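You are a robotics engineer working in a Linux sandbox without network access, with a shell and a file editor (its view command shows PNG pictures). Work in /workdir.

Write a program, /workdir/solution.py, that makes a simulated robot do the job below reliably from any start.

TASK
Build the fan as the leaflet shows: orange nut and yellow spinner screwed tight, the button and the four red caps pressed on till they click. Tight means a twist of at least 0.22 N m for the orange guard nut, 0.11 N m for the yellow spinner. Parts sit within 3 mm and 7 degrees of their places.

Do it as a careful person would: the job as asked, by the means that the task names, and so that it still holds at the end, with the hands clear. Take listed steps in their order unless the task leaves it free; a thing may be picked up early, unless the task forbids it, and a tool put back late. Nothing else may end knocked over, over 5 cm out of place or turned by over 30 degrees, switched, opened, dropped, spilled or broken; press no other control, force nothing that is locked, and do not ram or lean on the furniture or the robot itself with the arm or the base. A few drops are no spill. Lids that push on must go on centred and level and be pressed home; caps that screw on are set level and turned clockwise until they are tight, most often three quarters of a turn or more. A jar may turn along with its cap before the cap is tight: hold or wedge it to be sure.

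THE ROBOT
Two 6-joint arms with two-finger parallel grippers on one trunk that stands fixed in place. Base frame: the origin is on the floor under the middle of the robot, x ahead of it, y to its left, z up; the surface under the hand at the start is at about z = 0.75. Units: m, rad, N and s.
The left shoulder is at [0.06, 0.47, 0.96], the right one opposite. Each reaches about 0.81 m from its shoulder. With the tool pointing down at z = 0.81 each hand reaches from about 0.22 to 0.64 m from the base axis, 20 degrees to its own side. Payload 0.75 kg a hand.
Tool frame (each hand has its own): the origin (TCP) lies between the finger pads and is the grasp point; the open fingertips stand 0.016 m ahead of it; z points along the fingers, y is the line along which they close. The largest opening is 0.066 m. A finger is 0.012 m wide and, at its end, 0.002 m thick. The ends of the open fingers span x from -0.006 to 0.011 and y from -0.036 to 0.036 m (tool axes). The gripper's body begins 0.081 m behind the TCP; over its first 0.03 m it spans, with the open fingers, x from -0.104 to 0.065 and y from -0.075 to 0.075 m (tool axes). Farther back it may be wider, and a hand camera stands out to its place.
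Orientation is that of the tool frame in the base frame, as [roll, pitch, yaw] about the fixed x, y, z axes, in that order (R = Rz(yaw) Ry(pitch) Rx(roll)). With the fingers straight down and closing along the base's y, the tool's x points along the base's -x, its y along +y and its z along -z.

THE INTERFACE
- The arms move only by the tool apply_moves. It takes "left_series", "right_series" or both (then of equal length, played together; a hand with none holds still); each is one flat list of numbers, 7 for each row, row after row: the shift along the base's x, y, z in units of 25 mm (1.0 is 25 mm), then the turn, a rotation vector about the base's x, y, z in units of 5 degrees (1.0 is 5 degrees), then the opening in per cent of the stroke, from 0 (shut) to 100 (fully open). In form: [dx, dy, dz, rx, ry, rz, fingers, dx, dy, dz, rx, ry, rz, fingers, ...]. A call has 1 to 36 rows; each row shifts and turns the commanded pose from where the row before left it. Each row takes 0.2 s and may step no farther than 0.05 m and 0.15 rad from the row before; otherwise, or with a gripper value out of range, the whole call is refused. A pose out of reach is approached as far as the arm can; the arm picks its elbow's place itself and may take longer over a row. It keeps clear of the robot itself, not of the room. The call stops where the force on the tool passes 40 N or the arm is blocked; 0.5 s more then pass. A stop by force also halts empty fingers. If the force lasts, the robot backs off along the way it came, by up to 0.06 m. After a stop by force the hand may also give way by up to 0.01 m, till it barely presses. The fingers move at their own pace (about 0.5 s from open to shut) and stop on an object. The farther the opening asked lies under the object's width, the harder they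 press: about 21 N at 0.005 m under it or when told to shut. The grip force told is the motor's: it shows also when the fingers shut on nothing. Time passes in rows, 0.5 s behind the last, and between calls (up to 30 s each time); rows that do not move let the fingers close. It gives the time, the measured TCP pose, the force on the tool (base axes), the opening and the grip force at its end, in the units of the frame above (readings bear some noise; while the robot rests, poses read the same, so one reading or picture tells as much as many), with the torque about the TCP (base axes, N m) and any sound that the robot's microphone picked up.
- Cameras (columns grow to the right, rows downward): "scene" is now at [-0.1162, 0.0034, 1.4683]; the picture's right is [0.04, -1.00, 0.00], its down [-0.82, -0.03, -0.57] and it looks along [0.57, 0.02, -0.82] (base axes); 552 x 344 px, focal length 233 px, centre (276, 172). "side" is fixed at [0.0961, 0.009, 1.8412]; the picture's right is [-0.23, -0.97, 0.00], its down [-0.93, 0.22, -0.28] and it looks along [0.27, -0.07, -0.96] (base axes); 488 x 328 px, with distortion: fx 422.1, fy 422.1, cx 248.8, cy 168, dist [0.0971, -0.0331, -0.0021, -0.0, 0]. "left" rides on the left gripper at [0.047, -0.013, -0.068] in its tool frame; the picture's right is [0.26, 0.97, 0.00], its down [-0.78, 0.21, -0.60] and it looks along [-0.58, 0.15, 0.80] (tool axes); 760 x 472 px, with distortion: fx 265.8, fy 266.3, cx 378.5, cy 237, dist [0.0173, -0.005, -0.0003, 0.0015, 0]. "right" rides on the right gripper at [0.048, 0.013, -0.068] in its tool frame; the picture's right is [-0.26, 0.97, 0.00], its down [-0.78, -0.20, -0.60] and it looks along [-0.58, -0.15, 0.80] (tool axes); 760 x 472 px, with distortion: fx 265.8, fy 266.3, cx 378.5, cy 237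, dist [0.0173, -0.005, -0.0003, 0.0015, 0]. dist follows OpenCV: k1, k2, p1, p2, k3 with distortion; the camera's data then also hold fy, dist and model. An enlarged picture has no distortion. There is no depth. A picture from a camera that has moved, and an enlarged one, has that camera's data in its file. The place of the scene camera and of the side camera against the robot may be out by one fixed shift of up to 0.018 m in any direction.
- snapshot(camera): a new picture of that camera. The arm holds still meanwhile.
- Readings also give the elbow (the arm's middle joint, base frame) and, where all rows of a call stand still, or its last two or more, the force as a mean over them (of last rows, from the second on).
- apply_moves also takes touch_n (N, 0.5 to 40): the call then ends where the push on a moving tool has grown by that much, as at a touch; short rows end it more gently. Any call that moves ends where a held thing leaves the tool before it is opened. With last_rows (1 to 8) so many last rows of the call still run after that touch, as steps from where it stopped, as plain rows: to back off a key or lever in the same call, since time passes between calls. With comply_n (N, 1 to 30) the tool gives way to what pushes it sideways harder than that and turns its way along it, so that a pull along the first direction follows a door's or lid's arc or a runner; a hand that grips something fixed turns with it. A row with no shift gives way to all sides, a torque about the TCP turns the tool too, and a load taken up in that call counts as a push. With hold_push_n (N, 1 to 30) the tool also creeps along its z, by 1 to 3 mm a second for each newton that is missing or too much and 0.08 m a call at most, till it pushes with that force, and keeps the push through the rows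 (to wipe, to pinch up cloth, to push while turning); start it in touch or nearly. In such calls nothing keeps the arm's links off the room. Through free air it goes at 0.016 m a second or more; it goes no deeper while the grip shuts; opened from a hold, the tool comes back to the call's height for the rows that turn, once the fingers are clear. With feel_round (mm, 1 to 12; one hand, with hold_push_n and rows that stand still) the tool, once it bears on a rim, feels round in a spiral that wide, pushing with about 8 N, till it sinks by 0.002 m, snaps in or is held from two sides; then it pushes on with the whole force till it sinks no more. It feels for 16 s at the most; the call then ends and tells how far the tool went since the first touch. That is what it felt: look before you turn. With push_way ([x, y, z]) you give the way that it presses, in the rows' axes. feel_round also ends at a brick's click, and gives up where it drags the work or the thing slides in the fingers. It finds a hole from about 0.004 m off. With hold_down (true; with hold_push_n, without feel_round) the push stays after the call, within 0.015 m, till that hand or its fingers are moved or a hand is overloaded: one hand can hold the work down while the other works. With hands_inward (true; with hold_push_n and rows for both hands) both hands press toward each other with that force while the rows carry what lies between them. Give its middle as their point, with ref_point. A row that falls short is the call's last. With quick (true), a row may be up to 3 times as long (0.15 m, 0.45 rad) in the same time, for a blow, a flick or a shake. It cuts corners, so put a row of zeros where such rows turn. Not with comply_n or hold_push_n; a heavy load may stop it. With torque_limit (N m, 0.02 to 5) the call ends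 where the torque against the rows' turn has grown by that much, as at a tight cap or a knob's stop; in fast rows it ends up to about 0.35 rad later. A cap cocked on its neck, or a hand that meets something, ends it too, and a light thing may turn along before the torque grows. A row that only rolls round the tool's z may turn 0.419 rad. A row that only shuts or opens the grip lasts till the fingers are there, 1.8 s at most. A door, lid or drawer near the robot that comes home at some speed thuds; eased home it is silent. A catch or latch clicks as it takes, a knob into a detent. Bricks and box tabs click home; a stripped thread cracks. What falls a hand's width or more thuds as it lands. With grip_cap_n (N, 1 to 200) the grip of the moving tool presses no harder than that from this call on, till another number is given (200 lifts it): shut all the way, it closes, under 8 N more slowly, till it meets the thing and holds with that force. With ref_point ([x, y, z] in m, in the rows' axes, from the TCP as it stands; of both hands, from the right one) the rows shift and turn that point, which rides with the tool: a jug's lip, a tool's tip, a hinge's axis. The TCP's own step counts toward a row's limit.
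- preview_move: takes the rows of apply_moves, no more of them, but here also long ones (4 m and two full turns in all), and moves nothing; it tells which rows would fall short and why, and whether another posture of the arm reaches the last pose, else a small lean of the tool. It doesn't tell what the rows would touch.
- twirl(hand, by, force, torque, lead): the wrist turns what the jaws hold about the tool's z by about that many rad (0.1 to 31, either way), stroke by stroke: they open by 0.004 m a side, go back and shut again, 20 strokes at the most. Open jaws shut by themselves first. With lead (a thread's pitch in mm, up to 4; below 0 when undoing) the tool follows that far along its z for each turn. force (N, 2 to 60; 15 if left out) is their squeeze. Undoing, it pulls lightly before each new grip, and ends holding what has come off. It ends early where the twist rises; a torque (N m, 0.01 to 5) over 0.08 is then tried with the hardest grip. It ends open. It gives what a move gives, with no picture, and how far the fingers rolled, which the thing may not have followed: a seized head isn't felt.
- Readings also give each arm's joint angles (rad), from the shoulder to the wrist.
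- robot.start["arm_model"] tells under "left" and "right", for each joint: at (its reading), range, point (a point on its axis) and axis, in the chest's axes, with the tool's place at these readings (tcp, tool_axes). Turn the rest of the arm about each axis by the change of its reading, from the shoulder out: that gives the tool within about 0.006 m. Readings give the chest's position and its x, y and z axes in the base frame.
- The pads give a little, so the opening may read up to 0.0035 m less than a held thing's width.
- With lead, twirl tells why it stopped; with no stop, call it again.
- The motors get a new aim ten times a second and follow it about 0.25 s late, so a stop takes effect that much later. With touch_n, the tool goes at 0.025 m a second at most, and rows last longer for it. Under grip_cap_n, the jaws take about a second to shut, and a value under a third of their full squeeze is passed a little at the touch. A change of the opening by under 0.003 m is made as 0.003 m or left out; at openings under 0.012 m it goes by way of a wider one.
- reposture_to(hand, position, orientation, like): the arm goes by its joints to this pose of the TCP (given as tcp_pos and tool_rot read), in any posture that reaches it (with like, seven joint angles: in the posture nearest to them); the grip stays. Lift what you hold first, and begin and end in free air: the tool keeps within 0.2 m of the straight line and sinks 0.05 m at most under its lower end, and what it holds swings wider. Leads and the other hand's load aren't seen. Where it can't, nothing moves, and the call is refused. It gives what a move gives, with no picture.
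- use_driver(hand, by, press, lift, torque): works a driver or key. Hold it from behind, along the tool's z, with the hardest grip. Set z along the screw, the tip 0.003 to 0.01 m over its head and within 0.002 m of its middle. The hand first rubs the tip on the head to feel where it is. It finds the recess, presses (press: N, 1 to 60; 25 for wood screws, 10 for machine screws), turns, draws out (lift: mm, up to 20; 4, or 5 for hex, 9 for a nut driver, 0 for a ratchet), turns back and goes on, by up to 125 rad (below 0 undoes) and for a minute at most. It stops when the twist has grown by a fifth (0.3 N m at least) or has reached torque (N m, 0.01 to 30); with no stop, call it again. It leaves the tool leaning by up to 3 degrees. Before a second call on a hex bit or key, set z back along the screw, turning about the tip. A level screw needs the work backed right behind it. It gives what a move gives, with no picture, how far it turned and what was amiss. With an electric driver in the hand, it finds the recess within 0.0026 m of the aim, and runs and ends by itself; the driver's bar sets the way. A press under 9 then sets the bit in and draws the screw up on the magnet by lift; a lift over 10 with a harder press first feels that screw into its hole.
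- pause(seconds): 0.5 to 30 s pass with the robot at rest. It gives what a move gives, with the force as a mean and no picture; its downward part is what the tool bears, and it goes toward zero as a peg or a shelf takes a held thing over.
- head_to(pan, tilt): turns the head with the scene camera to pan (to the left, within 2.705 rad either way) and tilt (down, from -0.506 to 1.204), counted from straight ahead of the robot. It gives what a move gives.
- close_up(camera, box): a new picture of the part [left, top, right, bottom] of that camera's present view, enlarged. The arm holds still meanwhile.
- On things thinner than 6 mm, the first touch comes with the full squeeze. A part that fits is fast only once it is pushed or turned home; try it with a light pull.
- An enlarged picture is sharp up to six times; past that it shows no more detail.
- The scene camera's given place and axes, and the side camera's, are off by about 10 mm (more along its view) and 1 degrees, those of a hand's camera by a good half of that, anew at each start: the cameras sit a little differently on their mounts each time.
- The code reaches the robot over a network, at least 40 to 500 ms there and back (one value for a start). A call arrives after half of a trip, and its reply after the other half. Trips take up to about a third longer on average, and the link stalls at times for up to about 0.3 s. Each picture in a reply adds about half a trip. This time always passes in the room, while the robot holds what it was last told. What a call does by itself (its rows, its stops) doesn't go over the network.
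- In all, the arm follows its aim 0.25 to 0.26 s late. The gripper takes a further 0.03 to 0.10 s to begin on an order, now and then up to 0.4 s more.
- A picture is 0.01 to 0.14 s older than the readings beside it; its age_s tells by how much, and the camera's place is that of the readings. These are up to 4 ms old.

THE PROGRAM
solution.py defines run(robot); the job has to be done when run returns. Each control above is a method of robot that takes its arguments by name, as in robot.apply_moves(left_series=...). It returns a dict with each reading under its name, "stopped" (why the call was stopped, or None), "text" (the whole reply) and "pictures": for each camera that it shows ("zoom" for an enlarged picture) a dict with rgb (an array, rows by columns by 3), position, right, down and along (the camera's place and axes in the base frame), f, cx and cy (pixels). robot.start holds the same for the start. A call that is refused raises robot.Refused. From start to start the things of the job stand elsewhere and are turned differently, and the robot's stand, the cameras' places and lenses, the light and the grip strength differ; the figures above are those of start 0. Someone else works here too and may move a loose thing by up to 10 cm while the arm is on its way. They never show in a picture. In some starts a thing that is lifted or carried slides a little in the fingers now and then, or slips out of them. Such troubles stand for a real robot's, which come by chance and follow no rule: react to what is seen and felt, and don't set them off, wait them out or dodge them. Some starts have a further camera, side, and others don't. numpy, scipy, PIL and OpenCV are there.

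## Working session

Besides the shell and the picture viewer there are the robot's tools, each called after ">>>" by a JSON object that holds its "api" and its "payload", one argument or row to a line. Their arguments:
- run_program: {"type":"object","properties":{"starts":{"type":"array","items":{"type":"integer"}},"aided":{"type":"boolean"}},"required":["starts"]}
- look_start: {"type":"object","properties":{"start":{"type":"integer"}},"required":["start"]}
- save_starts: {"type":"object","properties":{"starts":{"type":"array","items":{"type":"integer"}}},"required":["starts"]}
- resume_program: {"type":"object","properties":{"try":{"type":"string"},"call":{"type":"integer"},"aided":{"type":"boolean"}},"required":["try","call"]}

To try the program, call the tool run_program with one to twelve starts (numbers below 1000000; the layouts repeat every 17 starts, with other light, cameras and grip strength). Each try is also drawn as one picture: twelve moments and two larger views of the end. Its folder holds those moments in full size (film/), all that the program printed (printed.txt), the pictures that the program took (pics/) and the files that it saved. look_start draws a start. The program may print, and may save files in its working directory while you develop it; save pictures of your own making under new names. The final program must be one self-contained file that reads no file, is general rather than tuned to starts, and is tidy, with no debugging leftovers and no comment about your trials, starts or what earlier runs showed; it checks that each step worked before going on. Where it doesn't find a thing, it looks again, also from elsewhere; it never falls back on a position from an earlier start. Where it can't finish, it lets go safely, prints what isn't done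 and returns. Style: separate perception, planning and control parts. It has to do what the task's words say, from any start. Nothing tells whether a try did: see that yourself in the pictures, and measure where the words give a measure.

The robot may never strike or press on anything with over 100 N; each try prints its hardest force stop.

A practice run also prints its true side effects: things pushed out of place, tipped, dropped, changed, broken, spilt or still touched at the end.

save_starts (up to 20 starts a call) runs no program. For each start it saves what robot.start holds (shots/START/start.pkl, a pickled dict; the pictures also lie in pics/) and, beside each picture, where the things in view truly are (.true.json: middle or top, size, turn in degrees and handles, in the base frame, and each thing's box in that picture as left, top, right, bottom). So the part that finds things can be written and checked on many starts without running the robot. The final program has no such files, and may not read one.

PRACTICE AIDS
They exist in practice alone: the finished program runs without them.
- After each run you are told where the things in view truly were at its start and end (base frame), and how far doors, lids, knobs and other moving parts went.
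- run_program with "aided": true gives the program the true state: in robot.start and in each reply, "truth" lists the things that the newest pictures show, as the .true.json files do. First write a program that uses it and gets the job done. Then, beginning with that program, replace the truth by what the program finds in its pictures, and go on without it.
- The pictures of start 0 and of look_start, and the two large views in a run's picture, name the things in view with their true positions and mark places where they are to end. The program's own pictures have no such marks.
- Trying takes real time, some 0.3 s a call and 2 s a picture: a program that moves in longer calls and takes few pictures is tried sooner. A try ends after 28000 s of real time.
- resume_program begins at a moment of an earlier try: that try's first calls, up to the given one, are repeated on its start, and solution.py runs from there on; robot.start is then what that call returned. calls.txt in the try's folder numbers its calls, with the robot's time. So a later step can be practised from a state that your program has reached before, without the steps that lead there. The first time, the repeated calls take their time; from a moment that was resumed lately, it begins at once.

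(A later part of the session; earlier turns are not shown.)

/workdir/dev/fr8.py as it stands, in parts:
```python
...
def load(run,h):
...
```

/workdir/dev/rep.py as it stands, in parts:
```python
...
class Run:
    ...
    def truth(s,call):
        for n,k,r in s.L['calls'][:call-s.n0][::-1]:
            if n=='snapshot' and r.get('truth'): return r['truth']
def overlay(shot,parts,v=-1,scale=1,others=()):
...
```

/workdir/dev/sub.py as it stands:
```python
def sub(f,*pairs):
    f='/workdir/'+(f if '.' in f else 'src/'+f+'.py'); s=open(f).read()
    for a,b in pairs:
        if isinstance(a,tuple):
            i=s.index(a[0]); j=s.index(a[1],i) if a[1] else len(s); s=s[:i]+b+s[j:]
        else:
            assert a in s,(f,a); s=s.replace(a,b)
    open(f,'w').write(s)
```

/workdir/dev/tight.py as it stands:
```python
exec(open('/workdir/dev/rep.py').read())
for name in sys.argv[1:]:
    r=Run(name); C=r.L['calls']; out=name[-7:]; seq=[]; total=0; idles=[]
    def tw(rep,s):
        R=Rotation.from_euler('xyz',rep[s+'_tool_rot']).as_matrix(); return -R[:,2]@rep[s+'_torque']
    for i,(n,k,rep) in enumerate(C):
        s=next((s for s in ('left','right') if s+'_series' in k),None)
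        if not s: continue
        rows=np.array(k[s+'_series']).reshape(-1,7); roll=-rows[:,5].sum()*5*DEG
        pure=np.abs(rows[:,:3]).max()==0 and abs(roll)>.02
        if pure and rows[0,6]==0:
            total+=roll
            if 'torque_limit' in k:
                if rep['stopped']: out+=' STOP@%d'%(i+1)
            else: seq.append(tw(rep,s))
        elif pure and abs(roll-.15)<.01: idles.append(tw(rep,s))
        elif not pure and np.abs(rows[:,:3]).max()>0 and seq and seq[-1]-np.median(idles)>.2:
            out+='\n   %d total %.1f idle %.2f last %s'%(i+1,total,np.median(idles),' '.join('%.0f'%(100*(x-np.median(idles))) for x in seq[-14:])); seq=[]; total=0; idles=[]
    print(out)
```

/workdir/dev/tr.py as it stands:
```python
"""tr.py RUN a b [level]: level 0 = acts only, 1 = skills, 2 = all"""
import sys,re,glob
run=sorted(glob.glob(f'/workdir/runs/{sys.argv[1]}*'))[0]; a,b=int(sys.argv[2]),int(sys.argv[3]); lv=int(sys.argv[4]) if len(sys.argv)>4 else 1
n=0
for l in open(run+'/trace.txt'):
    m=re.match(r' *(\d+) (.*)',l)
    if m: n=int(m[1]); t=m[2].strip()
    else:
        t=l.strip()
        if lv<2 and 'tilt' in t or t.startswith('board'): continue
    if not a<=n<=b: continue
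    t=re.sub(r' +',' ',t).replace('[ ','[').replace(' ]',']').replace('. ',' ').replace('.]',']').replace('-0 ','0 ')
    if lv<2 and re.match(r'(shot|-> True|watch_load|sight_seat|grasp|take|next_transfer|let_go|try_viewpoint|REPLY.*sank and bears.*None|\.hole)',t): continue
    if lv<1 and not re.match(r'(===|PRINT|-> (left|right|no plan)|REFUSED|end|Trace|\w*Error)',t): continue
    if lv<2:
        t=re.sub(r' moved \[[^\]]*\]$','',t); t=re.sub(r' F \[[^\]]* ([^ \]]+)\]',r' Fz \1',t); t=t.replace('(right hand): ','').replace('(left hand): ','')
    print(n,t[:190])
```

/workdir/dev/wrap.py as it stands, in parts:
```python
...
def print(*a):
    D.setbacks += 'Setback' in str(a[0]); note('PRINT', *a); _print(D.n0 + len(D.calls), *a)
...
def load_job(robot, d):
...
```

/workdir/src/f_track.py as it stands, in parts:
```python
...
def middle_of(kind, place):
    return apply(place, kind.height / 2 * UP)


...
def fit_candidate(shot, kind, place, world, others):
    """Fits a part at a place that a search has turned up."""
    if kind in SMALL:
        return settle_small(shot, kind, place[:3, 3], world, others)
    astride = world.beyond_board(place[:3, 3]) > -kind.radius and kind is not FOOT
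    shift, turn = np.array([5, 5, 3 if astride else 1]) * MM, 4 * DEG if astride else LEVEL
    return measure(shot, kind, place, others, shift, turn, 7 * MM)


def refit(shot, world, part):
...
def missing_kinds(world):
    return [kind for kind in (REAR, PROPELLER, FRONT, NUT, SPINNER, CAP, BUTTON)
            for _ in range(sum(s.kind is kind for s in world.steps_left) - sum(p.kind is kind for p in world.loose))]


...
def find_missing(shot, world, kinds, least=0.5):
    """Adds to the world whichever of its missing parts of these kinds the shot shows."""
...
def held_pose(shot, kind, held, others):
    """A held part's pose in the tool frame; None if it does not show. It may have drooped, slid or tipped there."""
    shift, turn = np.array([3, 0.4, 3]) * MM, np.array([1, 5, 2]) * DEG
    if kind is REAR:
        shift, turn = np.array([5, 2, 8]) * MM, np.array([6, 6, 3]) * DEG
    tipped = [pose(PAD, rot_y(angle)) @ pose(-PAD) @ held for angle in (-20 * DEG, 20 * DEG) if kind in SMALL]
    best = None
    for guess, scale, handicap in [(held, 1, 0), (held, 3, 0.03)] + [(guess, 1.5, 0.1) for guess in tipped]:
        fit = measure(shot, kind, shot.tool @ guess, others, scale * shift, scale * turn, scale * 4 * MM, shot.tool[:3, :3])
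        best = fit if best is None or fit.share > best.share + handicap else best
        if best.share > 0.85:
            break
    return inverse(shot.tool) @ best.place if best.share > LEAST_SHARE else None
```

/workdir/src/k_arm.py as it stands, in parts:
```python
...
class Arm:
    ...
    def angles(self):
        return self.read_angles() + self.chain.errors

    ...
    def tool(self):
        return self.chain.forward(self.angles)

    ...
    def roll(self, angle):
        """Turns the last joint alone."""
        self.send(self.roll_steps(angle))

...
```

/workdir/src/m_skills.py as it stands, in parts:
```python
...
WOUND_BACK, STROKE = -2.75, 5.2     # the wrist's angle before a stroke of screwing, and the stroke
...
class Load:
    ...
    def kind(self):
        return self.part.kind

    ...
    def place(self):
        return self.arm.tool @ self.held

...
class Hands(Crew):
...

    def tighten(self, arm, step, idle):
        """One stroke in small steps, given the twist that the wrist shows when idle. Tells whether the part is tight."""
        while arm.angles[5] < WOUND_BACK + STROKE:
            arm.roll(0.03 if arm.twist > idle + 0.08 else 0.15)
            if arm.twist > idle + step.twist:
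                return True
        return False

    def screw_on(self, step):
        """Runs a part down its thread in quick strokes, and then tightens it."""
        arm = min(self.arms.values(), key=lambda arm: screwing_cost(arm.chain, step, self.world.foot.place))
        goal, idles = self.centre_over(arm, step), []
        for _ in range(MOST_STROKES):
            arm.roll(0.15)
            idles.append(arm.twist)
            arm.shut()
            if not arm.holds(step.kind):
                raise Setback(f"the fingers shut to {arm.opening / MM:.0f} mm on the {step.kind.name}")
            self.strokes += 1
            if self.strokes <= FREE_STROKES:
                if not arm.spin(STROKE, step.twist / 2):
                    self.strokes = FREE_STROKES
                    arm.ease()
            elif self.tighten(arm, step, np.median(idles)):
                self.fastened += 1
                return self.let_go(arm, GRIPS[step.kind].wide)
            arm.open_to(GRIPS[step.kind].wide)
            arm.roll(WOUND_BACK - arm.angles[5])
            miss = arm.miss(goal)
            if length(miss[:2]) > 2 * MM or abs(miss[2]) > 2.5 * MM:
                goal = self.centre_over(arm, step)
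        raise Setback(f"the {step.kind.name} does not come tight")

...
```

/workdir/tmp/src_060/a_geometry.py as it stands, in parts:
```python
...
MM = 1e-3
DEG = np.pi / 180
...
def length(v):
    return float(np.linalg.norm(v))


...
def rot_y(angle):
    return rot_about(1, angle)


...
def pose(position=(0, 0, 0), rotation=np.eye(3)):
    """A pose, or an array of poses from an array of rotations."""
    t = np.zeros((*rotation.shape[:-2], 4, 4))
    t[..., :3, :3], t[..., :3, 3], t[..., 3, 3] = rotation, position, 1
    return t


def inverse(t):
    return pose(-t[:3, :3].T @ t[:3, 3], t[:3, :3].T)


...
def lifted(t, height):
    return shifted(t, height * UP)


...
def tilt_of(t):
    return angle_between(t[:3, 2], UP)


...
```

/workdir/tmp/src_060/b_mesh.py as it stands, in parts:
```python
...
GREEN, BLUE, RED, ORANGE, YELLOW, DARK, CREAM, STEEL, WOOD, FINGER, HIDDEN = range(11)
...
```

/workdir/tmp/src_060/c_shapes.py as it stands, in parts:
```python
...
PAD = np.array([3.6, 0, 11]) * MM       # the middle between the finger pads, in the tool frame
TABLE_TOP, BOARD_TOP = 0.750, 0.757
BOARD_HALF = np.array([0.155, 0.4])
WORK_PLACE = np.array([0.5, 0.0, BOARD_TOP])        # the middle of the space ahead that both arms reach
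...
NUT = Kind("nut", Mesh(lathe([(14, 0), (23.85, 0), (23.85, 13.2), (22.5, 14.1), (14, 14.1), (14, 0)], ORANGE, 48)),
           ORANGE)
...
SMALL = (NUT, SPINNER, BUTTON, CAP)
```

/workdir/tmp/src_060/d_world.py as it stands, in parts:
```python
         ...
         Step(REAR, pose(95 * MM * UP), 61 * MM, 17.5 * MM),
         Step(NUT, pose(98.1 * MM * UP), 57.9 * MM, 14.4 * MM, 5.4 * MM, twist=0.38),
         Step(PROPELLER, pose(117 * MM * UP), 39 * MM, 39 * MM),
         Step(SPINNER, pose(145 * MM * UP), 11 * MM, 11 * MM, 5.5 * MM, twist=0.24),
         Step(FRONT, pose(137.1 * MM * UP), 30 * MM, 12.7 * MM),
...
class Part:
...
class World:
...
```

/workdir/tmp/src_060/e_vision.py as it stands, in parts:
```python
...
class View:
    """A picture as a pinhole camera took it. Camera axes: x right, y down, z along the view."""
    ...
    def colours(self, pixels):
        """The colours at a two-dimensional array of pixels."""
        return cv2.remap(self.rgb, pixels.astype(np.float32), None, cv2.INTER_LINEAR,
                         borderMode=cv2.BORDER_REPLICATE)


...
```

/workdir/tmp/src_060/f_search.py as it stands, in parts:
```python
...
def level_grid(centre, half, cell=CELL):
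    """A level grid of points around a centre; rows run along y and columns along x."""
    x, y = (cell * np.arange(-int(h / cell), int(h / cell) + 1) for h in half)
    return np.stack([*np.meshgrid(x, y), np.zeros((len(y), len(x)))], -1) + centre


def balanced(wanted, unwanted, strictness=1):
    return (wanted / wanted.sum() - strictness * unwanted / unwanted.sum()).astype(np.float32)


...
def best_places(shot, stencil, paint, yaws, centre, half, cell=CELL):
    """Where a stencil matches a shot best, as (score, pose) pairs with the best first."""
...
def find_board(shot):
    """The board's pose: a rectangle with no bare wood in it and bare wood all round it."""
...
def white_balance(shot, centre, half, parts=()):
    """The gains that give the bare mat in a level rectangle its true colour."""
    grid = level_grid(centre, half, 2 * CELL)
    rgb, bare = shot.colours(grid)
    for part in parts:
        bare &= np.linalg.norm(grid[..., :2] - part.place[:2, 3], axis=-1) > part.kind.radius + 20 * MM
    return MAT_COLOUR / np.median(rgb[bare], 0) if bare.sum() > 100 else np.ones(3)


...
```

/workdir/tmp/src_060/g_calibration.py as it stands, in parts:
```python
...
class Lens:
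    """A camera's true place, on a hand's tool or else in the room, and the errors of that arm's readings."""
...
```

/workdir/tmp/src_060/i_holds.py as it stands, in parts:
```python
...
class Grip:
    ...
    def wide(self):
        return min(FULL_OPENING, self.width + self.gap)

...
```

```bash
cd /workdir; cat > dev/k2.py <<'E'
exec(open('/workdir/dev/rep.py').read())
np.set_printoptions(precision=2,suppress=True,linewidth=200)
def pic(f):
    d=json.load(open(f[:-4]+'.json')); d['rgb']=cv2.imread(f)[:,:,::-1]; return d
for d in sorted(glob.glob('/workdir/runs/059*')+glob.glob('/workdir/runs/060*')+glob.glob('/workdir/runs/063*')):
    f=[f for f in sorted(glob.glob(d+'/pics/0*_scene.png')) if '000_' not in f][0]
    p=pic(f); wide=View(p); lens=Lens(wide.told)
    g=white_balance(lens.shot([wide]),WORK_PLACE,(0.08,0.25))
    shot=lens.shot([View(p,g)])
    cell, band = 5 * MM, 30 * MM
    outside = (np.abs(level_grid(np.zeros(3), [BOARD_HALF[1] + 3 * band] * 2, cell)[..., :2]) - BOARD_HALF).max(-1)
    weights = balanced((outside > 0) & (outside < band), (outside <= 0) & (outside > -band))
    found = best_places(shot, [(0.0, weights)], WOOD, np.arange(-16, 16.5) * DEG, WORK_PLACE, (0.2, 0.3), cell)
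    r=Run(os.path.basename(d)); T=[t for n,k,rep in r.L['calls'] if rep.get('truth') for t in rep['truth'] if t['name']=='fan parts board'][0]
    b=np.array(T['centre']); b[2]=BOARD_TOP
    g2=white_balance(lens.shot([wide]),b,BOARD_HALF-0.04)
    print(os.path.basename(d),g,g/g2,'board',b[:2],[(round(s,2),np.round((q[:2,3]-b[:2])*1e3)) for s,q in found[:2]])
E
python dev/k2.py
```

```text
059_start0 [1.09 1.09 1.2 ] [0.97 1.01 1.05] board [0.45 0.01] [(0.57, array([-15., -10.])), (0.32, array([-10., 230.]))]
059_start1 [0.94 0.92 0.97] [0.96 0.98 0.98] board [0.49 0.16] [(0.66, array([0., 0.])), (0.31, array([  -5., -220.]))]
059_start10 [0.96 1.01 1.13] [0.97 0.99 0.98] board [0.49 0.11] [(0.54, array([35., 10.])), (0.26, array([  40., -230.]))]
059_start11 [0.87 0.83 0.84] [0.98 1.   0.99] board [0.45 0.01] [(0.68, array([0., 0.])), (0.51, array([  0., -70.]))]
059_start2 [0.96 1.06 1.15] [0.95 0.97 0.96] board [0.49 0.16] [(0.49, array([-15., -35.])), (0.27, array([ 25., -35.]))]
059_start3 [0.91 0.94 0.97] [0.98 0.99 0.97] board [0.49 0.06] [(0.66, array([-14.,  -3.])), (0.33, array([ -14., -213.]))]
059_start4 [1.03 1.1  1.2 ] [0.97 1.   1.01] board [0.45 0.11] [(0.67, array([-5., -5.])), (0.5, array([ -5., 110.]))]
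059_start5 [0.94 0.97 1.05] [0.97 0.97 0.95] board [0.55 0.06] [(0.6, array([-30.,  25.])), (0.28, array([ -35., -190.]))]
059_start6 [1.01 1.04 1.16] [0.99 1.   1.03] board [ 0.45 -0.04] [(0.68, array([ 0., -5.])), (0.53, array([ -5., -85.]))]
059_start7 [0.99 1.06 1.19] [0.96 0.98 0.96] board [0.49 0.11] [(0.66, array([ 0., -5.])), (0.34, array([   5., -235.]))]
059_start8 [0.77 0.74 0.77] [0.94 0.92 0.89] board [0.55 0.01] [(0.64, array([0., 0.])), (0.51, array([ 0., 65.]))]
059_start9 [1.33 1.29 1.36] [1.   1.02 1.03] board [ 0.45 -0.04] [(0.66, array([ 0., -5.])), (0.32, array([  -5., -225.]))]
060_start12 [0.85 0.89 0.97] [0.95 0.98 0.98] board [0.45 0.16] [(0.53, array([  0., -15.])), (0.41, array([ -5., -90.]))]
060_start13 [0.86 0.87 0.97] [0.94 0.98 0.99] board [0.45 0.16] [(0.63, array([ 0., 15.])), (0.3, array([   5., -215.]))]
060_start14 [1.1  1.09 1.1 ] [0.93 0.96 0.96] board [0.45 0.11] [(0.59, array([-5., -5.])), (0.51, array([ -5., -70.]))]
060_start15 [0.88 0.96 1.15] [0.95 0.98 1.02] board [0.45 0.06] [(0.56, array([-25.,  25.])), (0.44, array([-25.,  80.]))]
060_start16 [1.09 1.15 1.3 ] [0.98 1.01 1.  ] board [0.45 0.01] [(0.68, array([0., 0.])), (0.33, array([  -5., -220.]))]
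060_start17 [1.03 0.98 0.97] [0.99 1.01 1.01] board [0.45 0.01] [(0.64, array([-5.,  5.])), (0.48, array([ -5., -75.]))]
060_start18 [0.9  0.98 1.1 ] [0.95 0.98 0.98] board [0.49 0.16] [(0.7, array([ 5., 15.])), (0.35, array([   5., -210.]))]
060_start19 [0.81 0.85 0.95] [0.94 0.97 0.98] board [0.49 0.16] [(0.56, array([-10.,  15.])), (0.28, array([ -10., -210.]))]
060_start20 [0.89 0.89 0.92] [0.95 0.97 0.95] board [0.49 0.06] [(0.68, array([ 1., -3.])), (0.34, array([   6., -243.]))]
060_start21 [0.78 0.85 0.92] [0.96 0.99 1.01] board [0.45 0.11] [(0.52, array([-5.,  5.])), (0.42, array([-5., 95.]))]
060_start22 [0.89 0.92 1.01] [0.96 0.95 0.93] board [0.55 0.06] [(0.71, array([-20.,   0.])), (0.33, array([ -20., -235.]))]
060_start23 [0.94 0.92 0.99] [0.98 1.   1.05] board [ 0.45 -0.04] [(0.65, array([-25.,  -5.])), (0.5, array([-25., -80.]))]
063_start24 [0.84 0.87 0.93] [0.97 0.99 0.98] board [0.49 0.11] [(0.67, array([-5.,  0.])), (0.51, array([ -5., -45.]))]
063_start25 [0.98 0.98 1.02] [0.97 0.97 0.96] board [0.55 0.01] [(0.67, array([10.,  0.])), (0.54, array([10., 65.]))]
063_start26 [1.02 1.05 1.13] [1.   1.03 1.04] board [ 0.45 -0.04] [(0.7, array([-5.,  0.])), (0.33, array([  -5., -225.]))]
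063_start27 [0.87 0.88 0.96] [0.97 0.98 0.98] board [0.49 0.11] [(0.58, array([ 30., -10.])), (0.28, array([  35., -245.]))]
063_start28 [0.99 1.02 1.09] [0.97 1.   1.03] board [0.45 0.01] [(0.6, array([-15.,   5.])), (0.45, array([-15., -55.]))]
063_start29 [0.97 0.97 0.99] [0.97 0.99 0.99] board [0.45 0.16] [(0.6, array([ 10., -10.])), (0.44, array([ 10., -75.]))]
063_start30 [0.82 0.89 1.  ] [0.83 0.94 0.99] board [0.45 0.16] [(0.18, array([-30.,  -5.])), (0.14, array([ 230., -315.]))]
063_start31 [1.03 1.   1.01] [0.97 1.   1.  ] board [0.45 0.11] [(0.62, array([ 0., -5.])), (0.53, array([  0., -65.]))]
063_start32 [1.05 1.08 1.16] [0.97 0.99 0.99] board [0.45 0.06] [(0.68, array([10.,  0.])), (0.51, array([10., 60.]))]
063_start33 [1.12 1.08 1.09] [0.98 1.01 1.02] board [0.45 0.01] [(0.69, array([-10.,  10.])), (0.33, array([-10., 225.]))]
063_start34 [1.13 1.15 1.25] [0.98 1.   1.01] board [0.45 0.01] [(0.64, array([-20.,   5.])), (0.48, array([-25., -70.]))]
063_start35 [0.95 0.95 1.01] [0.95 0.98 0.99] board [0.49 0.16] [(0.72, array([ 5., 25.])), (0.36, array([   5., -205.]))]
```

```bash
cd /workdir; cat > tmp/ed.py <<'E'
exec(open('/workdir/dev/sub.py').read())
sub('f_search',('''    rgb, bare = shot.colours(grid)
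''','''    rgb, bare = shot.colours(grid)
    bare &= rgb[..., 2] > 0.8 * rgb[..., 0]     # wood is far less blue than this in any light
'''))
E
python tmp/ed.py; cat > dev/k3.py <<'E'
"""first survey on stored overview pictures, with the present white balance"""
exec(open('/workdir/dev/rep.py').read())
np.set_printoptions(precision=2,suppress=True,linewidth=200)
N={'foot': 'fan foot with motor', 'rear guard': 'rear guard', 'front guard': 'front guard', 'propeller': 'blue propeller','nut': 'orange guard nut', 'spinner': 'yellow spinner', 'button': 'black push button', 'cap': 'red guard cap'}
def pic(f):
    d=json.load(open(f[:-4]+'.json')); d['rgb']=cv2.imread(f)[:,:,::-1]; return d
for d in sorted(sum((glob.glob('/workdir/runs/'+a+'*') for a in sys.argv[1:]),[])):
    f=[f for f in sorted(glob.glob(d+'/pics/0*_scene.png')) if '000_' not in f][0]
    p=pic(f); wide=View(p); lens=Lens(wide.told)
    g=white_balance(lens.shot([wide]),WORK_PLACE,(0.08,0.25))
    shot=lens.shot([View(p,g)]); board=find_board(shot)
    r=Run(os.path.basename(d)); T=[t for n,k,rep in r.L['calls'] if rep.get('truth') for t in rep['truth'] if t['name']=='fan parts board'][0]
    b=np.array(T['centre']); b[2]=BOARD_TOP
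    g2=white_balance(lens.shot([wide]),b,BOARD_HALF-0.04)
    out=[os.path.basename(d),g/g2,None if board is None else np.round((board[:2,3]-b[:2])*1e3)]
    S=[s for s in r.L['shots'] if s['camera']=='scene' and s['count']>1]
    if len(S)>1:
        s=S[1]; j=load_job(Rb,s['state']); j.scene.gains=g
        shot=j.scene.shot([View(r.pic(s['first']+k),g) for k in range(s['count'])],None)
        w=World(j.world.board,j.world.foot,[]); find_missing(shot,w,dict.fromkeys(missing_kinds(w)))
        tr=r.truth(s['state']['call'])
        errs=[min(length(middle_of(q.kind,q.place)-t['centre']) for t in tr if t['name']==N[q.kind.name])*1e3 for q in w.loose]
        out+=['missing',[k.name for k in missing_kinds(w)],'worst %.0f'%max(errs)]
    print(*out,flush=True)
E
(python dev/k3.py 059 060_start1 > tmp/k3a.txt &  python dev/k3.py 060_start2 063 > tmp/k3b.txt; wait); cat tmp/k3a.txt tmp/k3b.txt
```

```text
059_start0 [0.99 1.03 1.03] [-15. -10.] missing [] worst 10
059_start1 [0.96 0.98 0.98] [0. 5.] missing [] worst 7
059_start10 [0.97 0.99 0.98] [35. 10.] missing [] worst 8
059_start11 [0.98 1.   0.99] [0. 0.] missing [] worst 8
059_start2 [0.95 0.98 0.97] [-15. -35.] missing [] worst 12
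059_start3 [0.98 0.99 0.97] [-14.  -3.] missing [] worst 10
059_start4 [0.99 1.01 1.01] [-5. -5.] missing [] worst 9
059_start5 [0.98 0.98 0.96] [-30.  25.] missing [] worst 9
059_start6 [1.01 1.01 1.04] [ 0. -5.] missing [] worst 9
059_start7 [0.96 0.98 0.97] [ 0. -5.] missing [] worst 5
059_start8 [0.93 0.92 0.89] [ 0. -5.] missing [] worst 10
059_start9 [1.01 1.02 1.03] [ 0. -5.] missing [] worst 4
060_start12 [0.95 0.98 0.98] [  0. -15.] missing [] worst 12
060_start13 [0.95 0.99 0.98] [ 0. 15.] missing [] worst 7
060_start14 [0.93 0.96 0.96] [-5. -5.] missing [] worst 4
060_start15 [0.98 1.   1.  ] [-25.  25.] missing [] worst 6
060_start16 [1.   1.03 1.02] [0. 0.] missing [] worst 3
060_start17 [0.99 1.01 1.01] [-5.  5.] missing [] worst 8
060_start18 [0.96 0.99 0.98] [ 5. 15.] missing [] worst 7
060_start19 [0.95 0.98 0.97] [-10.  15.] missing [] worst 7
060_start20 [0.95 0.97 0.95] [ 1. -3.] missing [] worst 2
060_start21 [0.98 1.   1.  ] [-5.  5.] missing [] worst 6
060_start22 [0.98 0.96 0.95] [-20.   0.] missing [] worst 9
060_start23 [1.   1.01 1.03] [-25.  -5.] missing [] worst 10
063_start24 [0.97 0.99 0.98] [-5.  0.] missing [] worst 5
063_start25 [0.97 0.97 0.96] [10.  0.] missing [] worst 9
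063_start26 [1.01 1.03 1.04] [-5.  0.] missing [] worst 5
063_start27 [0.97 0.98 0.98] [ 30. -10.] missing [] worst 8
063_start28 [0.98 1.01 1.01] [-15.   5.] missing [] worst 6
063_start29 [0.97 0.99 0.99] [ 10. -10.] missing [] worst 12
063_start30 [0.93 0.97 0.96] [-30.   0.]
063_start31 [0.97 0.99 1.  ] [ 0. -5.] missing [] worst 4
063_start32 [0.98 1.   0.99] [10.  0.] missing [] worst 11
063_start33 [0.98 1.01 1.01] [-10.  10.] missing [] worst 3
063_start34 [0.99 1.01 1.01] [-20.   5.] missing [] worst 8
063_start35 [0.95 0.99 0.98] [ 5. 25.] missing [] worst 8
```

```bash
cd /workdir; cat > dev/k4.py <<'E'
exec(open('/workdir/dev/rep.py').read())
np.set_printoptions(precision=2,suppress=True,linewidth=200)
res=[]
for d in sorted(glob.glob('/workdir/shots/*'),key=lambda d:int(d.split('/')[-1])):
    st=pickle.load(open(d+'/start.pkl','rb')); p=st['pictures']['scene']; wide=View(p); lens=Lens(wide.told)
    g=white_balance(lens.shot([wide]),WORK_PLACE,(0.08,0.25))
    shot=lens.shot([View(p,g)])
    cell, band = 5 * MM, 30 * MM
    outside = (np.abs(level_grid(np.zeros(3), [BOARD_HALF[1] + 3 * band] * 2, cell)[..., :2]) - BOARD_HALF).max(-1)
    weights = balanced((outside > 0) & (outside < band), (outside <= 0) & (outside > -band))
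    found = best_places(shot, [(0.0, weights)], WOOD, np.arange(-16, 16.5) * DEG, WORK_PLACE, (0.2, 0.3), cell)
    res.append((d.split('/')[-1],g,round(found[0][0],2) if found else 0))
G=np.array([r[1] for r in res]); print(G.min(0),G.max(0),(G[:,2]/G[:,0]).min(),(G[:,2]/G[:,0]).max())
print(sorted((r[2],r[0]) for r in res)[:12])
E
python dev/k4.py; python dev/tight.py 060 063 2>&1 | tail -50 | cut -c1-200
```

```text
[0.76 0.75 0.77] [1.43 1.37 1.45] 0.9582202222346983 1.269215878975601
[(0.47, '0'), (0.48, '2'), (0.5, '21'), (0.5, '38'), (0.51, '36'), (0.51, '39'), (0.51, '43'), (0.53, '10'), (0.53, '47'), (0.54, '27'), (0.54, '44'), (0.54, '48')]
060
   485 total 44.5 idle 0.10 last 17 16 19 22 21 23 24 28 30 32 35 34 36 43
   660 total 37.7 idle 0.10 last 1 4 11 15 13 14 21 21 21 18 21 21 1 34
063
   523 total 43.1 idle 0.11 last 13 13 15 16 18 19 21 26 26 26 33 33 37 41
   699 total 38.5 idle 0.09 last 2 3 9 8 6 12 14 17 19 18 20 22 22 25
```

```bash
cd /workdir; python dev/tr.py 063_start25 225 275 1 | cut -c1-170 | head -40
```

```text
225 shut 26.6
247  0.95/150 foot [477.1 -98.2 757.3] tilt 0.1 yaw 140.9 err [8.2 -2.8 0.3] tilt 0
247 === act 7 cpu 93 wall 637
247 -> left rear guard [607.4 360.5 758.1] tilt 0.2 yaw 86.6 err [8.3 -1.6 0.5] tilt 0 yaw 86.0 tilt 33 cost 2.4 step 1
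250  0.84/291 rear guard [606.5 360.4 757.6] tilt 0.3 yaw 86.8 err [7.4 -1.7 0] tilt 0 yaw 86.0
250  0.83/289 rear guard [606.5 360.4 757.6] tilt 0.3 yaw 86.8 err [7.4 -1.7 0] tilt 0 yaw 86.0
255 creep left 0.6 miss [1.1 -0.1 -0.2] turn [-0.1 0.3 0.1] Fz 2.6
256 shut 3.5
259  0.74/189 rear guard [610.9 359.6 794.1] tilt 4.5 yaw 84.1 err [7 -2.5 -0.6] tilt 5 yaw 83.0
259  0.74/188 rear guard [610.9 359.5 794.2] tilt 4.5 yaw 84.1 err [7 -2.5 -0.5] tilt 5 yaw 83.0
259 -> held [22.9 80.9 52.8] [-31.5 4.7 -47.6] o 3.2
259 bring_home rear guard
262  0.06/13 rear guard [483.3 -103.4 938.7] tilt 7.6 yaw -37.5 err [11.1 -9.3 4.9] tilt 5 yaw -40.0
262  0.15/43 rear guard [485.8 -119.3 918.7] tilt 7.4 yaw -37.1 err [14.5 -25.5 -15.2] tilt 5 yaw -40.0
262 PRINT Setback: the rear guard does not show in the hand.
262 recover
265 === act 8 cpu 96 wall 659
265 put_back
265 set_down [635 345 757] [-76.2 -39 49.3]
267  0.12/31 rear guard [645 335.6 771.8] tilt 12.1 yaw 70.0 err [9.7 1.1 3.6] tilt 10 yaw 70.0
267  0.83/233 rear guard [645.3 333.8 767.6] tilt 10.1 yaw 70.5 err [7.4 -1.5 -0.4] tilt 10 yaw 70.0
267 -> held [30.1 76.7 66.9] [-31.2 9 -47.2] o 2.4
271 creep left -9.9 miss [1 0.1 9.9] turn [9 0.5 -0.2] Fz -2.6
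272 push 2 {} moved [3.8 1.4 -5.5 -0.4 -1.2 0.2] Fz 3.4 []
```

```bash
cd /workdir; cat dev/tight.py; python dev/tight.py $(cd runs; ls -d 060* 063*) 2>&1 | awk '/^06/{printf "\n%s", $0; next}{printf " | %s %s [%s]", $3, $5, $(NF-2)" "$(NF-1)" "$NF}' | cut -c1-200
```

```text
exec(open('/workdir/dev/rep.py').read())
for name in sys.argv[1:]:
    r=Run(name); C=r.L['calls']; out=name[-7:]; seq=[]; total=0; idles=[]
    def tw(rep,s):
        R=Rotation.from_euler('xyz',rep[s+'_tool_rot']).as_matrix(); return -R[:,2]@rep[s+'_torque']
    for i,(n,k,rep) in enumerate(C):
        s=next((s for s in ('left','right') if s+'_series' in k),None)
        if not s: continue
        rows=np.array(k[s+'_series']).reshape(-1,7); roll=-rows[:,5].sum()*5*DEG
        pure=np.abs(rows[:,:3]).max()==0 and abs(roll)>.02
        if pure and rows[0,6]==0:
            total+=roll
            if 'torque_limit' in k:
                if rep['stopped']: out+=' STOP@%d'%(i+1)
            else: seq.append(tw(rep,s))
        elif pure and abs(roll-.15)<.01: idles.append(tw(rep,s))
        elif not pure and np.abs(rows[:,:3]).max()>0 and seq and seq[-1]-np.median(idles)>.2:
            out+='\n   %d total %.1f idle %.2f last %s'%(i+1,total,np.median(idles),' '.join('%.0f'%(100*(x-np.median(idles))) for x in seq[-14:])); seq=[]; total=0; idles=[]
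    print(out)awk: cmd. line:1: (FILENAME=- FNR=1) fatal: attempt to access field -1
```

```bash
cd /workdir; python dev/tight.py $(cd runs; ls -d 060* 063*) 2>&1 | python -c "
import sys
for l in sys.stdin:
    w=l.split()
    if not w: continue
    if l[0]!=' ': print('\n'+' '.join(w),end='')
    else: print(' | %s i%s: %s'%(w[2],w[4],' '.join(w[6:][-7:])),end='')
"
```

```text
start12 | 44.5 i0.10: 28 30 32 35 34 36 43 | 37.7 i0.10: 21 21 18 21 21 1 34
start13 | 38.1 i0.10: 23 26 28 24 32 34 38 | 37.8 i0.09: 18 16 20 17 20 23 26
start14 | 38.0 i0.10: 30 28 38 24 38 36 43 | 37.8 i0.11: 11 19 19 24 9 18 25
start15 | 41.3 i0.08: 24 28 27 35 30 37 41 | 42.8 i0.08: 23 18 21 18 19 21 26
start16 | 38.8 i0.12: 16 20 22 21 21 29 41 | 38.4 i0.10: 14 11 19 19 24 17 25
start17 | 39.9 i0.13: 37 28 37 10 30 33 43 | 38.7 i0.13: 17 15 17 15 19 21 31
start18 STOP@490 | 26.3 i0.09: 37 28 34 33 34 48 | 43.5 i0.10: 20 20 23 23 20 20 36 | 0.4 i0.08: 22 20 19 22 2 28
start19 | 38.8 i0.10: 21 25 26 29 32 35 39 | 39.9 i0.10: 21 19 20 21 22 23 33
start20 | 38.4 i0.08: 24 26 31 25 34 36 40 | 38.3 i0.09: 19 21 23 17 16 19 33
start21 | 40.7 i0.11: 15 23 23 28 35 34 43 | 38.9 i0.09: 20 23 21 22 23 23 31
start22 | 43.2 i0.11: 26 25 27 34 31 34 42 | 37.8 i0.12: 17 21 19 23 24 18 24
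start23 | 39.4 i0.09: 26 27 34 37 36 38 42 | 37.6 i0.08: 16 13 18 20 20 21 27
start24 | 43.1 i0.11: 26 26 26 33 33 37 41 | 38.5 i0.09: 17 19 18 20 22 22 25
start25 | 39.5 i0.11: 18 21 25 25 27 34 40 | 39.0 i0.10: 23 21 21 21 21 24 32
start26 | 38.9 i0.10: 25 30 27 32 33 35 38 | 37.7 i0.09: 14 16 16 18 23 19 26
start27 | 38.1 i0.08: 19 24 22 28 31 36 39 | 38.2 i0.08: 17 18 17 17 22 22 24
start28 | 38.4 i0.12: 24 22 25 34 35 37 42 | 37.7 i0.11: 17 20 22 21 23 23 34
start29 | 38.2 i0.12: 24 27 33 30 34 36 44 | 38.2 i0.10: 19 18 19 23 15 21 34
start30
start31 | 37.9 i0.13: 19 19 27 35 31 32 45 | 37.4 i0.07: 14 15 17 19 23 21 25
start32 | 39.3 i0.09: 29 28 36 35 35 33 44 | 38.1 i0.09: 16 16 16 21 19 19 26
start33 | 38.3 i0.10: 21 22 26 36 30 38 38 | 38.4 i0.10: 15 16 18 22 18 21 25
start34 | 37.8 i0.13: 21 17 19 21 21 34 38 | 43.7 i0.14: 14 21 19 18 20 21 32
start35 | 38.1 i0.10: 18 29 26 28 31 35 38 | 37.7 i0.09: 17 17 21 21 22 21 31
```

```bash
cd /workdir; cat > tmp/ed.py <<'E'
exec(open('/workdir/dev/sub.py').read())
sub('d_world',('twist=0.38','twist=0.35'),('twist=0.24','twist=0.2'))
sub('m_skills',(('''    def tighten(self''','''    def screw_on'''),'''    def tighten(self, arm, step, idle):
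        """One stroke in small steps, given the twist that the wrist shows when idle. Tells whether the part is tight.

        The readings are noisy, so medians count. A slightly lower twist that lasts will do, as the fingers may slip.
        """
        twists = [0.0] * 16
        while arm.angles[5] < WOUND_BACK + STROKE:
            arm.roll(0.03 if max(twists[-2:]) > 0.08 else 0.15)
            twists.append(arm.twist - idle)
            if np.median(twists[-3:]) > step.twist or np.median(twists[-16:]) > 0.82 * step.twist:
                return True
        return False

'''),('step.twist / 2','0.6 * step.twist'))
sub('f_track',(('''    tipped = [pose(PAD''','''        fit = measure(shot, kind, shot.tool @ guess'''),'''    if kind in SMALL:
        moved = [pose(PAD, rot_y(angle)) @ pose(-PAD) @ held for angle in (-20 * DEG, 20 * DEG)]
    else:
        moved = [inverse(shot.tool) @ lifted(shot.tool @ held, -depth) for depth in (6 * MM, 12 * MM)]
    best = None
    for guess, scale, handicap in [(held, 1, 0), (held, 3, 0.03)] + [(guess, 1.5, 0.1) for guess in moved]:
'''))
E
python tmp/ed.py; cat > dev/k5.py <<'E'
exec(open('/workdir/dev/rep.py').read())
np.set_printoptions(precision=1,suppress=True,linewidth=200)
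_m=measure
def measure(shot,kind,*a,**k):
    f=_m(shot,kind,*a,**k); print('  %.2f/%d'%(f.share,f.count),f.place[:3,3]*1e3,'tilt %.1f'%(tilt_of(f.place)/DEG)); return f
for a in sys.argv[1:]:
    name,c=a.split(':'); r=Run(name); j,shot=r.shot(int(c)); print(a,j.load.kind.name)
    h=held_pose(shot,j.load.kind,j.load.held,j.world.parts); print(h is not None and h[:3,3]*1e3)
E
python dev/k5.py 063_start25:262 060_start21:341; python dev/tr.py 060_start21 330 350 1 | cut -c1-150
```

```text
063_start25:262 rear guard
  0.06/13 [ 483.3 -103.4  938.7] tilt 7.6
  0.15/43 [ 485.8 -119.3  918.7] tilt 7.4
  0.74/211 [476.4 -99.7 930.4] tilt 5.3
  0.82/227 [ 476.9 -100.   929.9] tilt 5.1
[31.3 75.1 67.3]
060_start21:341 nut
  0.39/271 [391.3  73.1 883.5] tilt 12.7
  0.40/281 [391.4  72.9 883.8] tilt 14.1
  0.39/276 [391.2  73.  883.8] tilt 14.0
  0.43/297 [391.8  75.2 879.4] tilt 1.2
False
332  0.44/308 nut [390.6 74 947.6] tilt 0.8 yaw 15.2 err [6.7 3 -2.3] tilt 1
332  0.45/313 nut [390.5 74.1 947.5] tilt 1.5 yaw 10.8 err [6.7 3 -2.5] tilt 1
332  0.43/300 nut [390.2 71.9 951.8] tilt 14.1 yaw 15.0 err [6.5 2.6 1.7] tilt 1
332  0.45/312 nut [390.9 74.5 948] tilt 3.6 yaw 15.6 err [6.9 3.1 -1.9] tilt 1
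332 -> held [-2 -0.3 20.4] [22.1 0.7 -52.9] o 45.8
332 ->
332  0.96/477 rear guard [393 74.5 851.8] tilt 0.3 yaw -29.9 err [6.1 3.4 -0.8] tilt 0 yaw 150.0
333 insert nut [0 0 0]
339 creep left -1.8 miss [0.6 0.6 1.8] turn [0.2 0 -0] Fz 2.1
341  0.39/271 nut [391.3 73.1 883.5] tilt 12.7 yaw 15.3 err [5.6 2.7 1.4] tilt 0
341  0.40/281 nut [391.4 72.9 883.8] tilt 14.1 yaw 15.5 err [5.6 2.6 1.7] tilt 0
341  0.39/276 nut [391.2 73 883.8] tilt 14.0 yaw 14.5 err [5.6 2.7 1.6] tilt 0
341  0.43/297 nut [391.8 75.2 879.4] tilt 1.2 yaw 15.6 err [5.8 3 -2.5] tilt 0
341 PRINT Setback: the nut does not show in the hand.
341 recover
344 === act 13 cpu 190 wall 1021
344 put_back
344 set_down [390 -110 757] [-4 -6.9 20.2]
348  0.61/423 nut [390.9 -112.3 792.2] tilt 1.5 yaw 75.9 err [4.9 1.9 -1.7] tilt 1
348  0.49/344 nut [392 -114.1 796.4] tilt 17.6 yaw 70.1 err [4.8 1.7 2.1] tilt 1
348  0.50/351 nut [392.1 -114 796.5] tilt 17.3 yaw 72.8 err [4.8 1.7 2.2] tilt 1
348  0.60/412 nut [390.8 -112.2 792.3] tilt 0.7 yaw 75.4 err [4.9 1.9 -1.6] tilt 1
348 -> held [-2.1 -0.3 20.2] [22.7 0.5 -52.6] o 45.8
```

```bash
cd /workdir; cat > dev/k6.py <<'E'
exec(open('/workdir/dev/rep.py').read())
ims=[]
for a in sys.argv[1:]:
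    name,c=a.split(':'); r=Run(name); j,shot=r.shot(int(c))
    held=j.load.held
    fit=measure(shot,NUT,shot.tool@held,j.world.parts,np.array([3, 0.4, 3]) * MM, np.array([1, 1, 2]) * DEG,4*MM,shot.tool[:3,:3]); print(fit.share,fit.count,tilt_of(fit.place)/DEG)
    ims.append(overlay(shot,[Part(NUT,fit.place)],-1,1.0))
cv2.imwrite('/workdir/tmp/m.png',np.hstack(ims))
E
python dev/k6.py 060_start21:341 060_start21:348; sed -n 110,240p src/e_vision.py
```

```text
0.4261119081779053 297 0.3513529336311146
0.6054519368723099 422 1.2264217481212356
        points = start + self.along[:, None] * (end - start)
        pixels = self.view.project(points)
        way = unit(self.view.project(points + 1e-4 * unit(end - start)) - pixels)
        return points, pixels, np.stack([-way[:, 1], way[:, 0]], 1)

    def only(self, keep):
        return Outline(self.view, self.edges[keep], self.along[keep], self.inner[keep], self.outer[keep])


def outline_of(view, mesh, place, others=(), most=500, gap=2.0):
    """Samples the borders of a shape that should show in a view, given the other bodies there."""
    eye = inverse(place)[:3, 3]
    facing = np.sum((eye - mesh.centres) * mesh.normals, 1) > 0
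    edges = np.vstack([mesh.edges, mesh.edges[:, [1, 0, 3, 2]]])
    left, right = mesh.paints[edges[:, 2]], mesh.paints[edges[:, 3]]
    edges = edges[facing[edges[:, 2]] & (left != HIDDEN) & (~facing[edges[:, 3]] | (left < right))]
    ends = apply(place, mesh.points)[edges[:, :2]]
    pixels = view.project(ends)
    near = (ends[..., 2].min(1) > 0.01) & (pixels.max(1) > 0).all(1) & (pixels.min(1) < view.size).all(1)
    edges, spans = edges[near], np.linalg.norm(pixels[near, 1] - pixels[near, 0], axis=1)
    total = np.r_[0, np.cumsum(spans)]
    marks = np.arange(0.5, total[-1], max(2.0, total[-1] / most))
    which = np.searchsorted(total, marks, side="right") - 1
    inner = mesh.paints[edges[which, 2]]
    outline = Outline(view, edges[which], (marks - total[which]) / spans[which], inner, inner)
    points, pixels, normals = outline.locate(mesh, place)
    probes = np.vstack([pixels - 0.3 * normals, pixels + gap * normals])
    depth, paint = (a.reshape(2, -1) for a in first_hits(view.rays(probes), [(mesh, place), *others]))
    outline.outer = paint[1]
    clear = (depth[1] > points[:, 2] - 2 * MM) & (paint[0] == inner)
    clear &= ~(np.isin(inner, (STEEL, CREAM)) & np.isin(paint[1], (STEEL, CREAM)) | (inner == STEEL) & (paint[1] == BACKDROP))
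    return outline.only(clear & (paint[1] != inner) & (paint[1] < FINGER) & view.inside(pixels, 3))


def find_edges(outline, pixels, normals, reach):
    """Searches across an outline; gives each edge's offset in pixels and how clear it is."""
    steps = np.arange(-reach - 5, reach + 6)
    line = pixels[:, None] + steps[None, :, None] * normals[:, None]
    side = (normals[:, ::-1] * [1, -1])[:, None]
    rgb = sum(outline.view.colours(line + k * side) for k in (-1.2, 0, 1.2)) / 3
    belongs = np.zeros(rgb.shape[:2])
    for inner, outer in set(zip(outline.inner, outline.outer)):
        rows = (outline.inner == inner) & (outline.outer == outer)
        if inner in (DARK, FINGER) and outer in (BACKDROP, CREAM):
            belongs[rows] = -np.log(rgb[rows].max(-1) + 10) / 0.5
        elif inner in (CREAM, STEEL) and outer != BACKDROP:
            belongs[rows] = 1 - likeness(rgb[rows], outer)
        else:
            belongs[rows] = likeness(rgb[rows], inner)
    mean = (belongs[:, :-1] + belongs[:, 1:]) / 2
    fall = np.minimum(mean[:, 2:-7] - mean[:, 7:-2], 1) * outline.view.inside(line[:, 5:-5], 3)
    change = np.linalg.norm(rgb[:, 2:] - rgb[:, :-2], axis=2)
    near = steps[5:-5] / (reach + 1)
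    best = np.argmax(fall * (1 - 0.5 * near ** 2) * np.sqrt(change[:, 4:-4]), 1)
    rows = np.arange(len(best))[:, None]
    window = best[:, None] + 5 + np.arange(-3, 4)
    contrast = rgb[rows[:, 0], window[:, -1]] - rgb[rows[:, 0], window[:, 0]]
    slope = np.einsum("nkc,nc->nk", rgb[rows, window + 1] - rgb[rows, window - 1], unit(contrast))
    slope = np.maximum(slope - 0.3 * slope.max(1, keepdims=True), 0) + 1e-6
    offset = np.sum(slope * steps[window], 1) / slope.sum(1)
    return offset, np.clip((fall[rows[:, 0], best] - 0.2) / 0.4, 0, 1)


@dataclass
class Fit:
    """A shape's pose, and how well the pictures bear it out."""
    place: np.ndarray
    cover: np.ndarray       # the covariance of a step that nudges the pose
    share: float            # the share of the expected outline that was found in place
    count: int              # the number of outline points found in place

    def moved(self, frame):
        """The same fit in another frame, given the pose of its present frame in that one."""
        turn = np.kron(np.eye(2), frame[:3, :3])
        return Fit(frame @ self.place, turn @ self.cover @ turn.T, self.share, self.count)


def spread(shift, turn, axes=np.eye(3)):
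    """A pose covariance from the standard deviations along and about axes, one for each or one for all."""
    roots = np.kron(np.eye(2), axes) * np.r_[np.ones(3) * shift, np.ones(3) * turn]
    return roots @ roots.T


def edge_terms(outline, mesh, place, targets):
    """How far an outline lies from its edges, the slope of that, and its noise, all in pixels."""
    points, pixels, normals = outline.locate(mesh, place)
    scale = outline.view.f / points[:, 2]
    way = np.c_[normals, -np.sum(normals * points[:, :2], 1) / points[:, 2]] * scale[:, None]
    slope = np.c_[way, np.cross(points - place[:3, 3], way)]
    roughness = np.where(np.isin(outline.inner, RIBBED), 0.2 * MM, 0.07 * MM)
    return np.sum((targets - pixels) * normals, 1), slope, np.hypot(0.35, roughness * scale)


def fit_shape(views, mesh, guess, cover, others=(), reach=4 * MM, start=None):
    """Fits a shape to the edges in views taken from one place; the guess and its covariance are the prior.

    A seventh unknown lets all edges lie a little outside or inside the outline, so that size says little of range.
    """
    prior, place = np.eye(7), guess if start is None else start
    prior[:6, :6] = np.linalg.inv(cover)
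    normal, swell, share, count = prior, 0.0, 0.0, 0
    reaches = [reach, reach] + [reach / 2 ** k for k in range(1, 6) if reach / 2 ** k > 0.6 * MM] + [0.6 * MM] * 2
    for reach in reaches:
        found = []
        for view in views:
            outline = outline_of(view, mesh, place, others)
            if len(outline.edges) > 5:
                points, pixels, normals = outline.locate(mesh, place)
                span = int(np.clip(reach * view.f / np.median(points[:, 2]), 2, 70))
                offset, clear = find_edges(outline, pixels, normals, span)
                found.append((outline, pixels + offset[:, None] * normals, clear, np.full(len(clear), span)))
        if not found:
            return Fit(place, cover, 0.0, 0)
        clear, spans = (np.concatenate([f[k] for f in found]) for k in (2, 3))
        for narrowing in (1.0, 0.6, 0.35, 0.2, 0.2):
            terms = [edge_terms(outline, mesh, place, targets) for outline, targets, _, _ in found]
            miss, slope, noise = (np.concatenate(t) for t in zip(*terms))
            miss, slope = miss - swell * noise, np.c_[slope, noise]
            width = np.maximum(1.5 * noise, spans * narrowing * 0.5)
            weight = clear / (1 + (miss / width) ** 2) ** 2 / noise ** 2 * min(1, 120 / len(miss))
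            normal = slope.T @ (slope * weight[:, None]) + prior
            step = np.linalg.solve(normal, slope.T @ (weight * miss) + prior @ np.r_[difference(guess, place), -swell])
            place, swell = nudged(place, step[:6]), swell + step[6]
        good = (clear > 0.3) & (np.abs(miss) < 3 * noise)
        share, count = float(good.mean()), int(good.sum())
    return Fit(place, np.linalg.inv(normal)[:6, :6], share, count)
```

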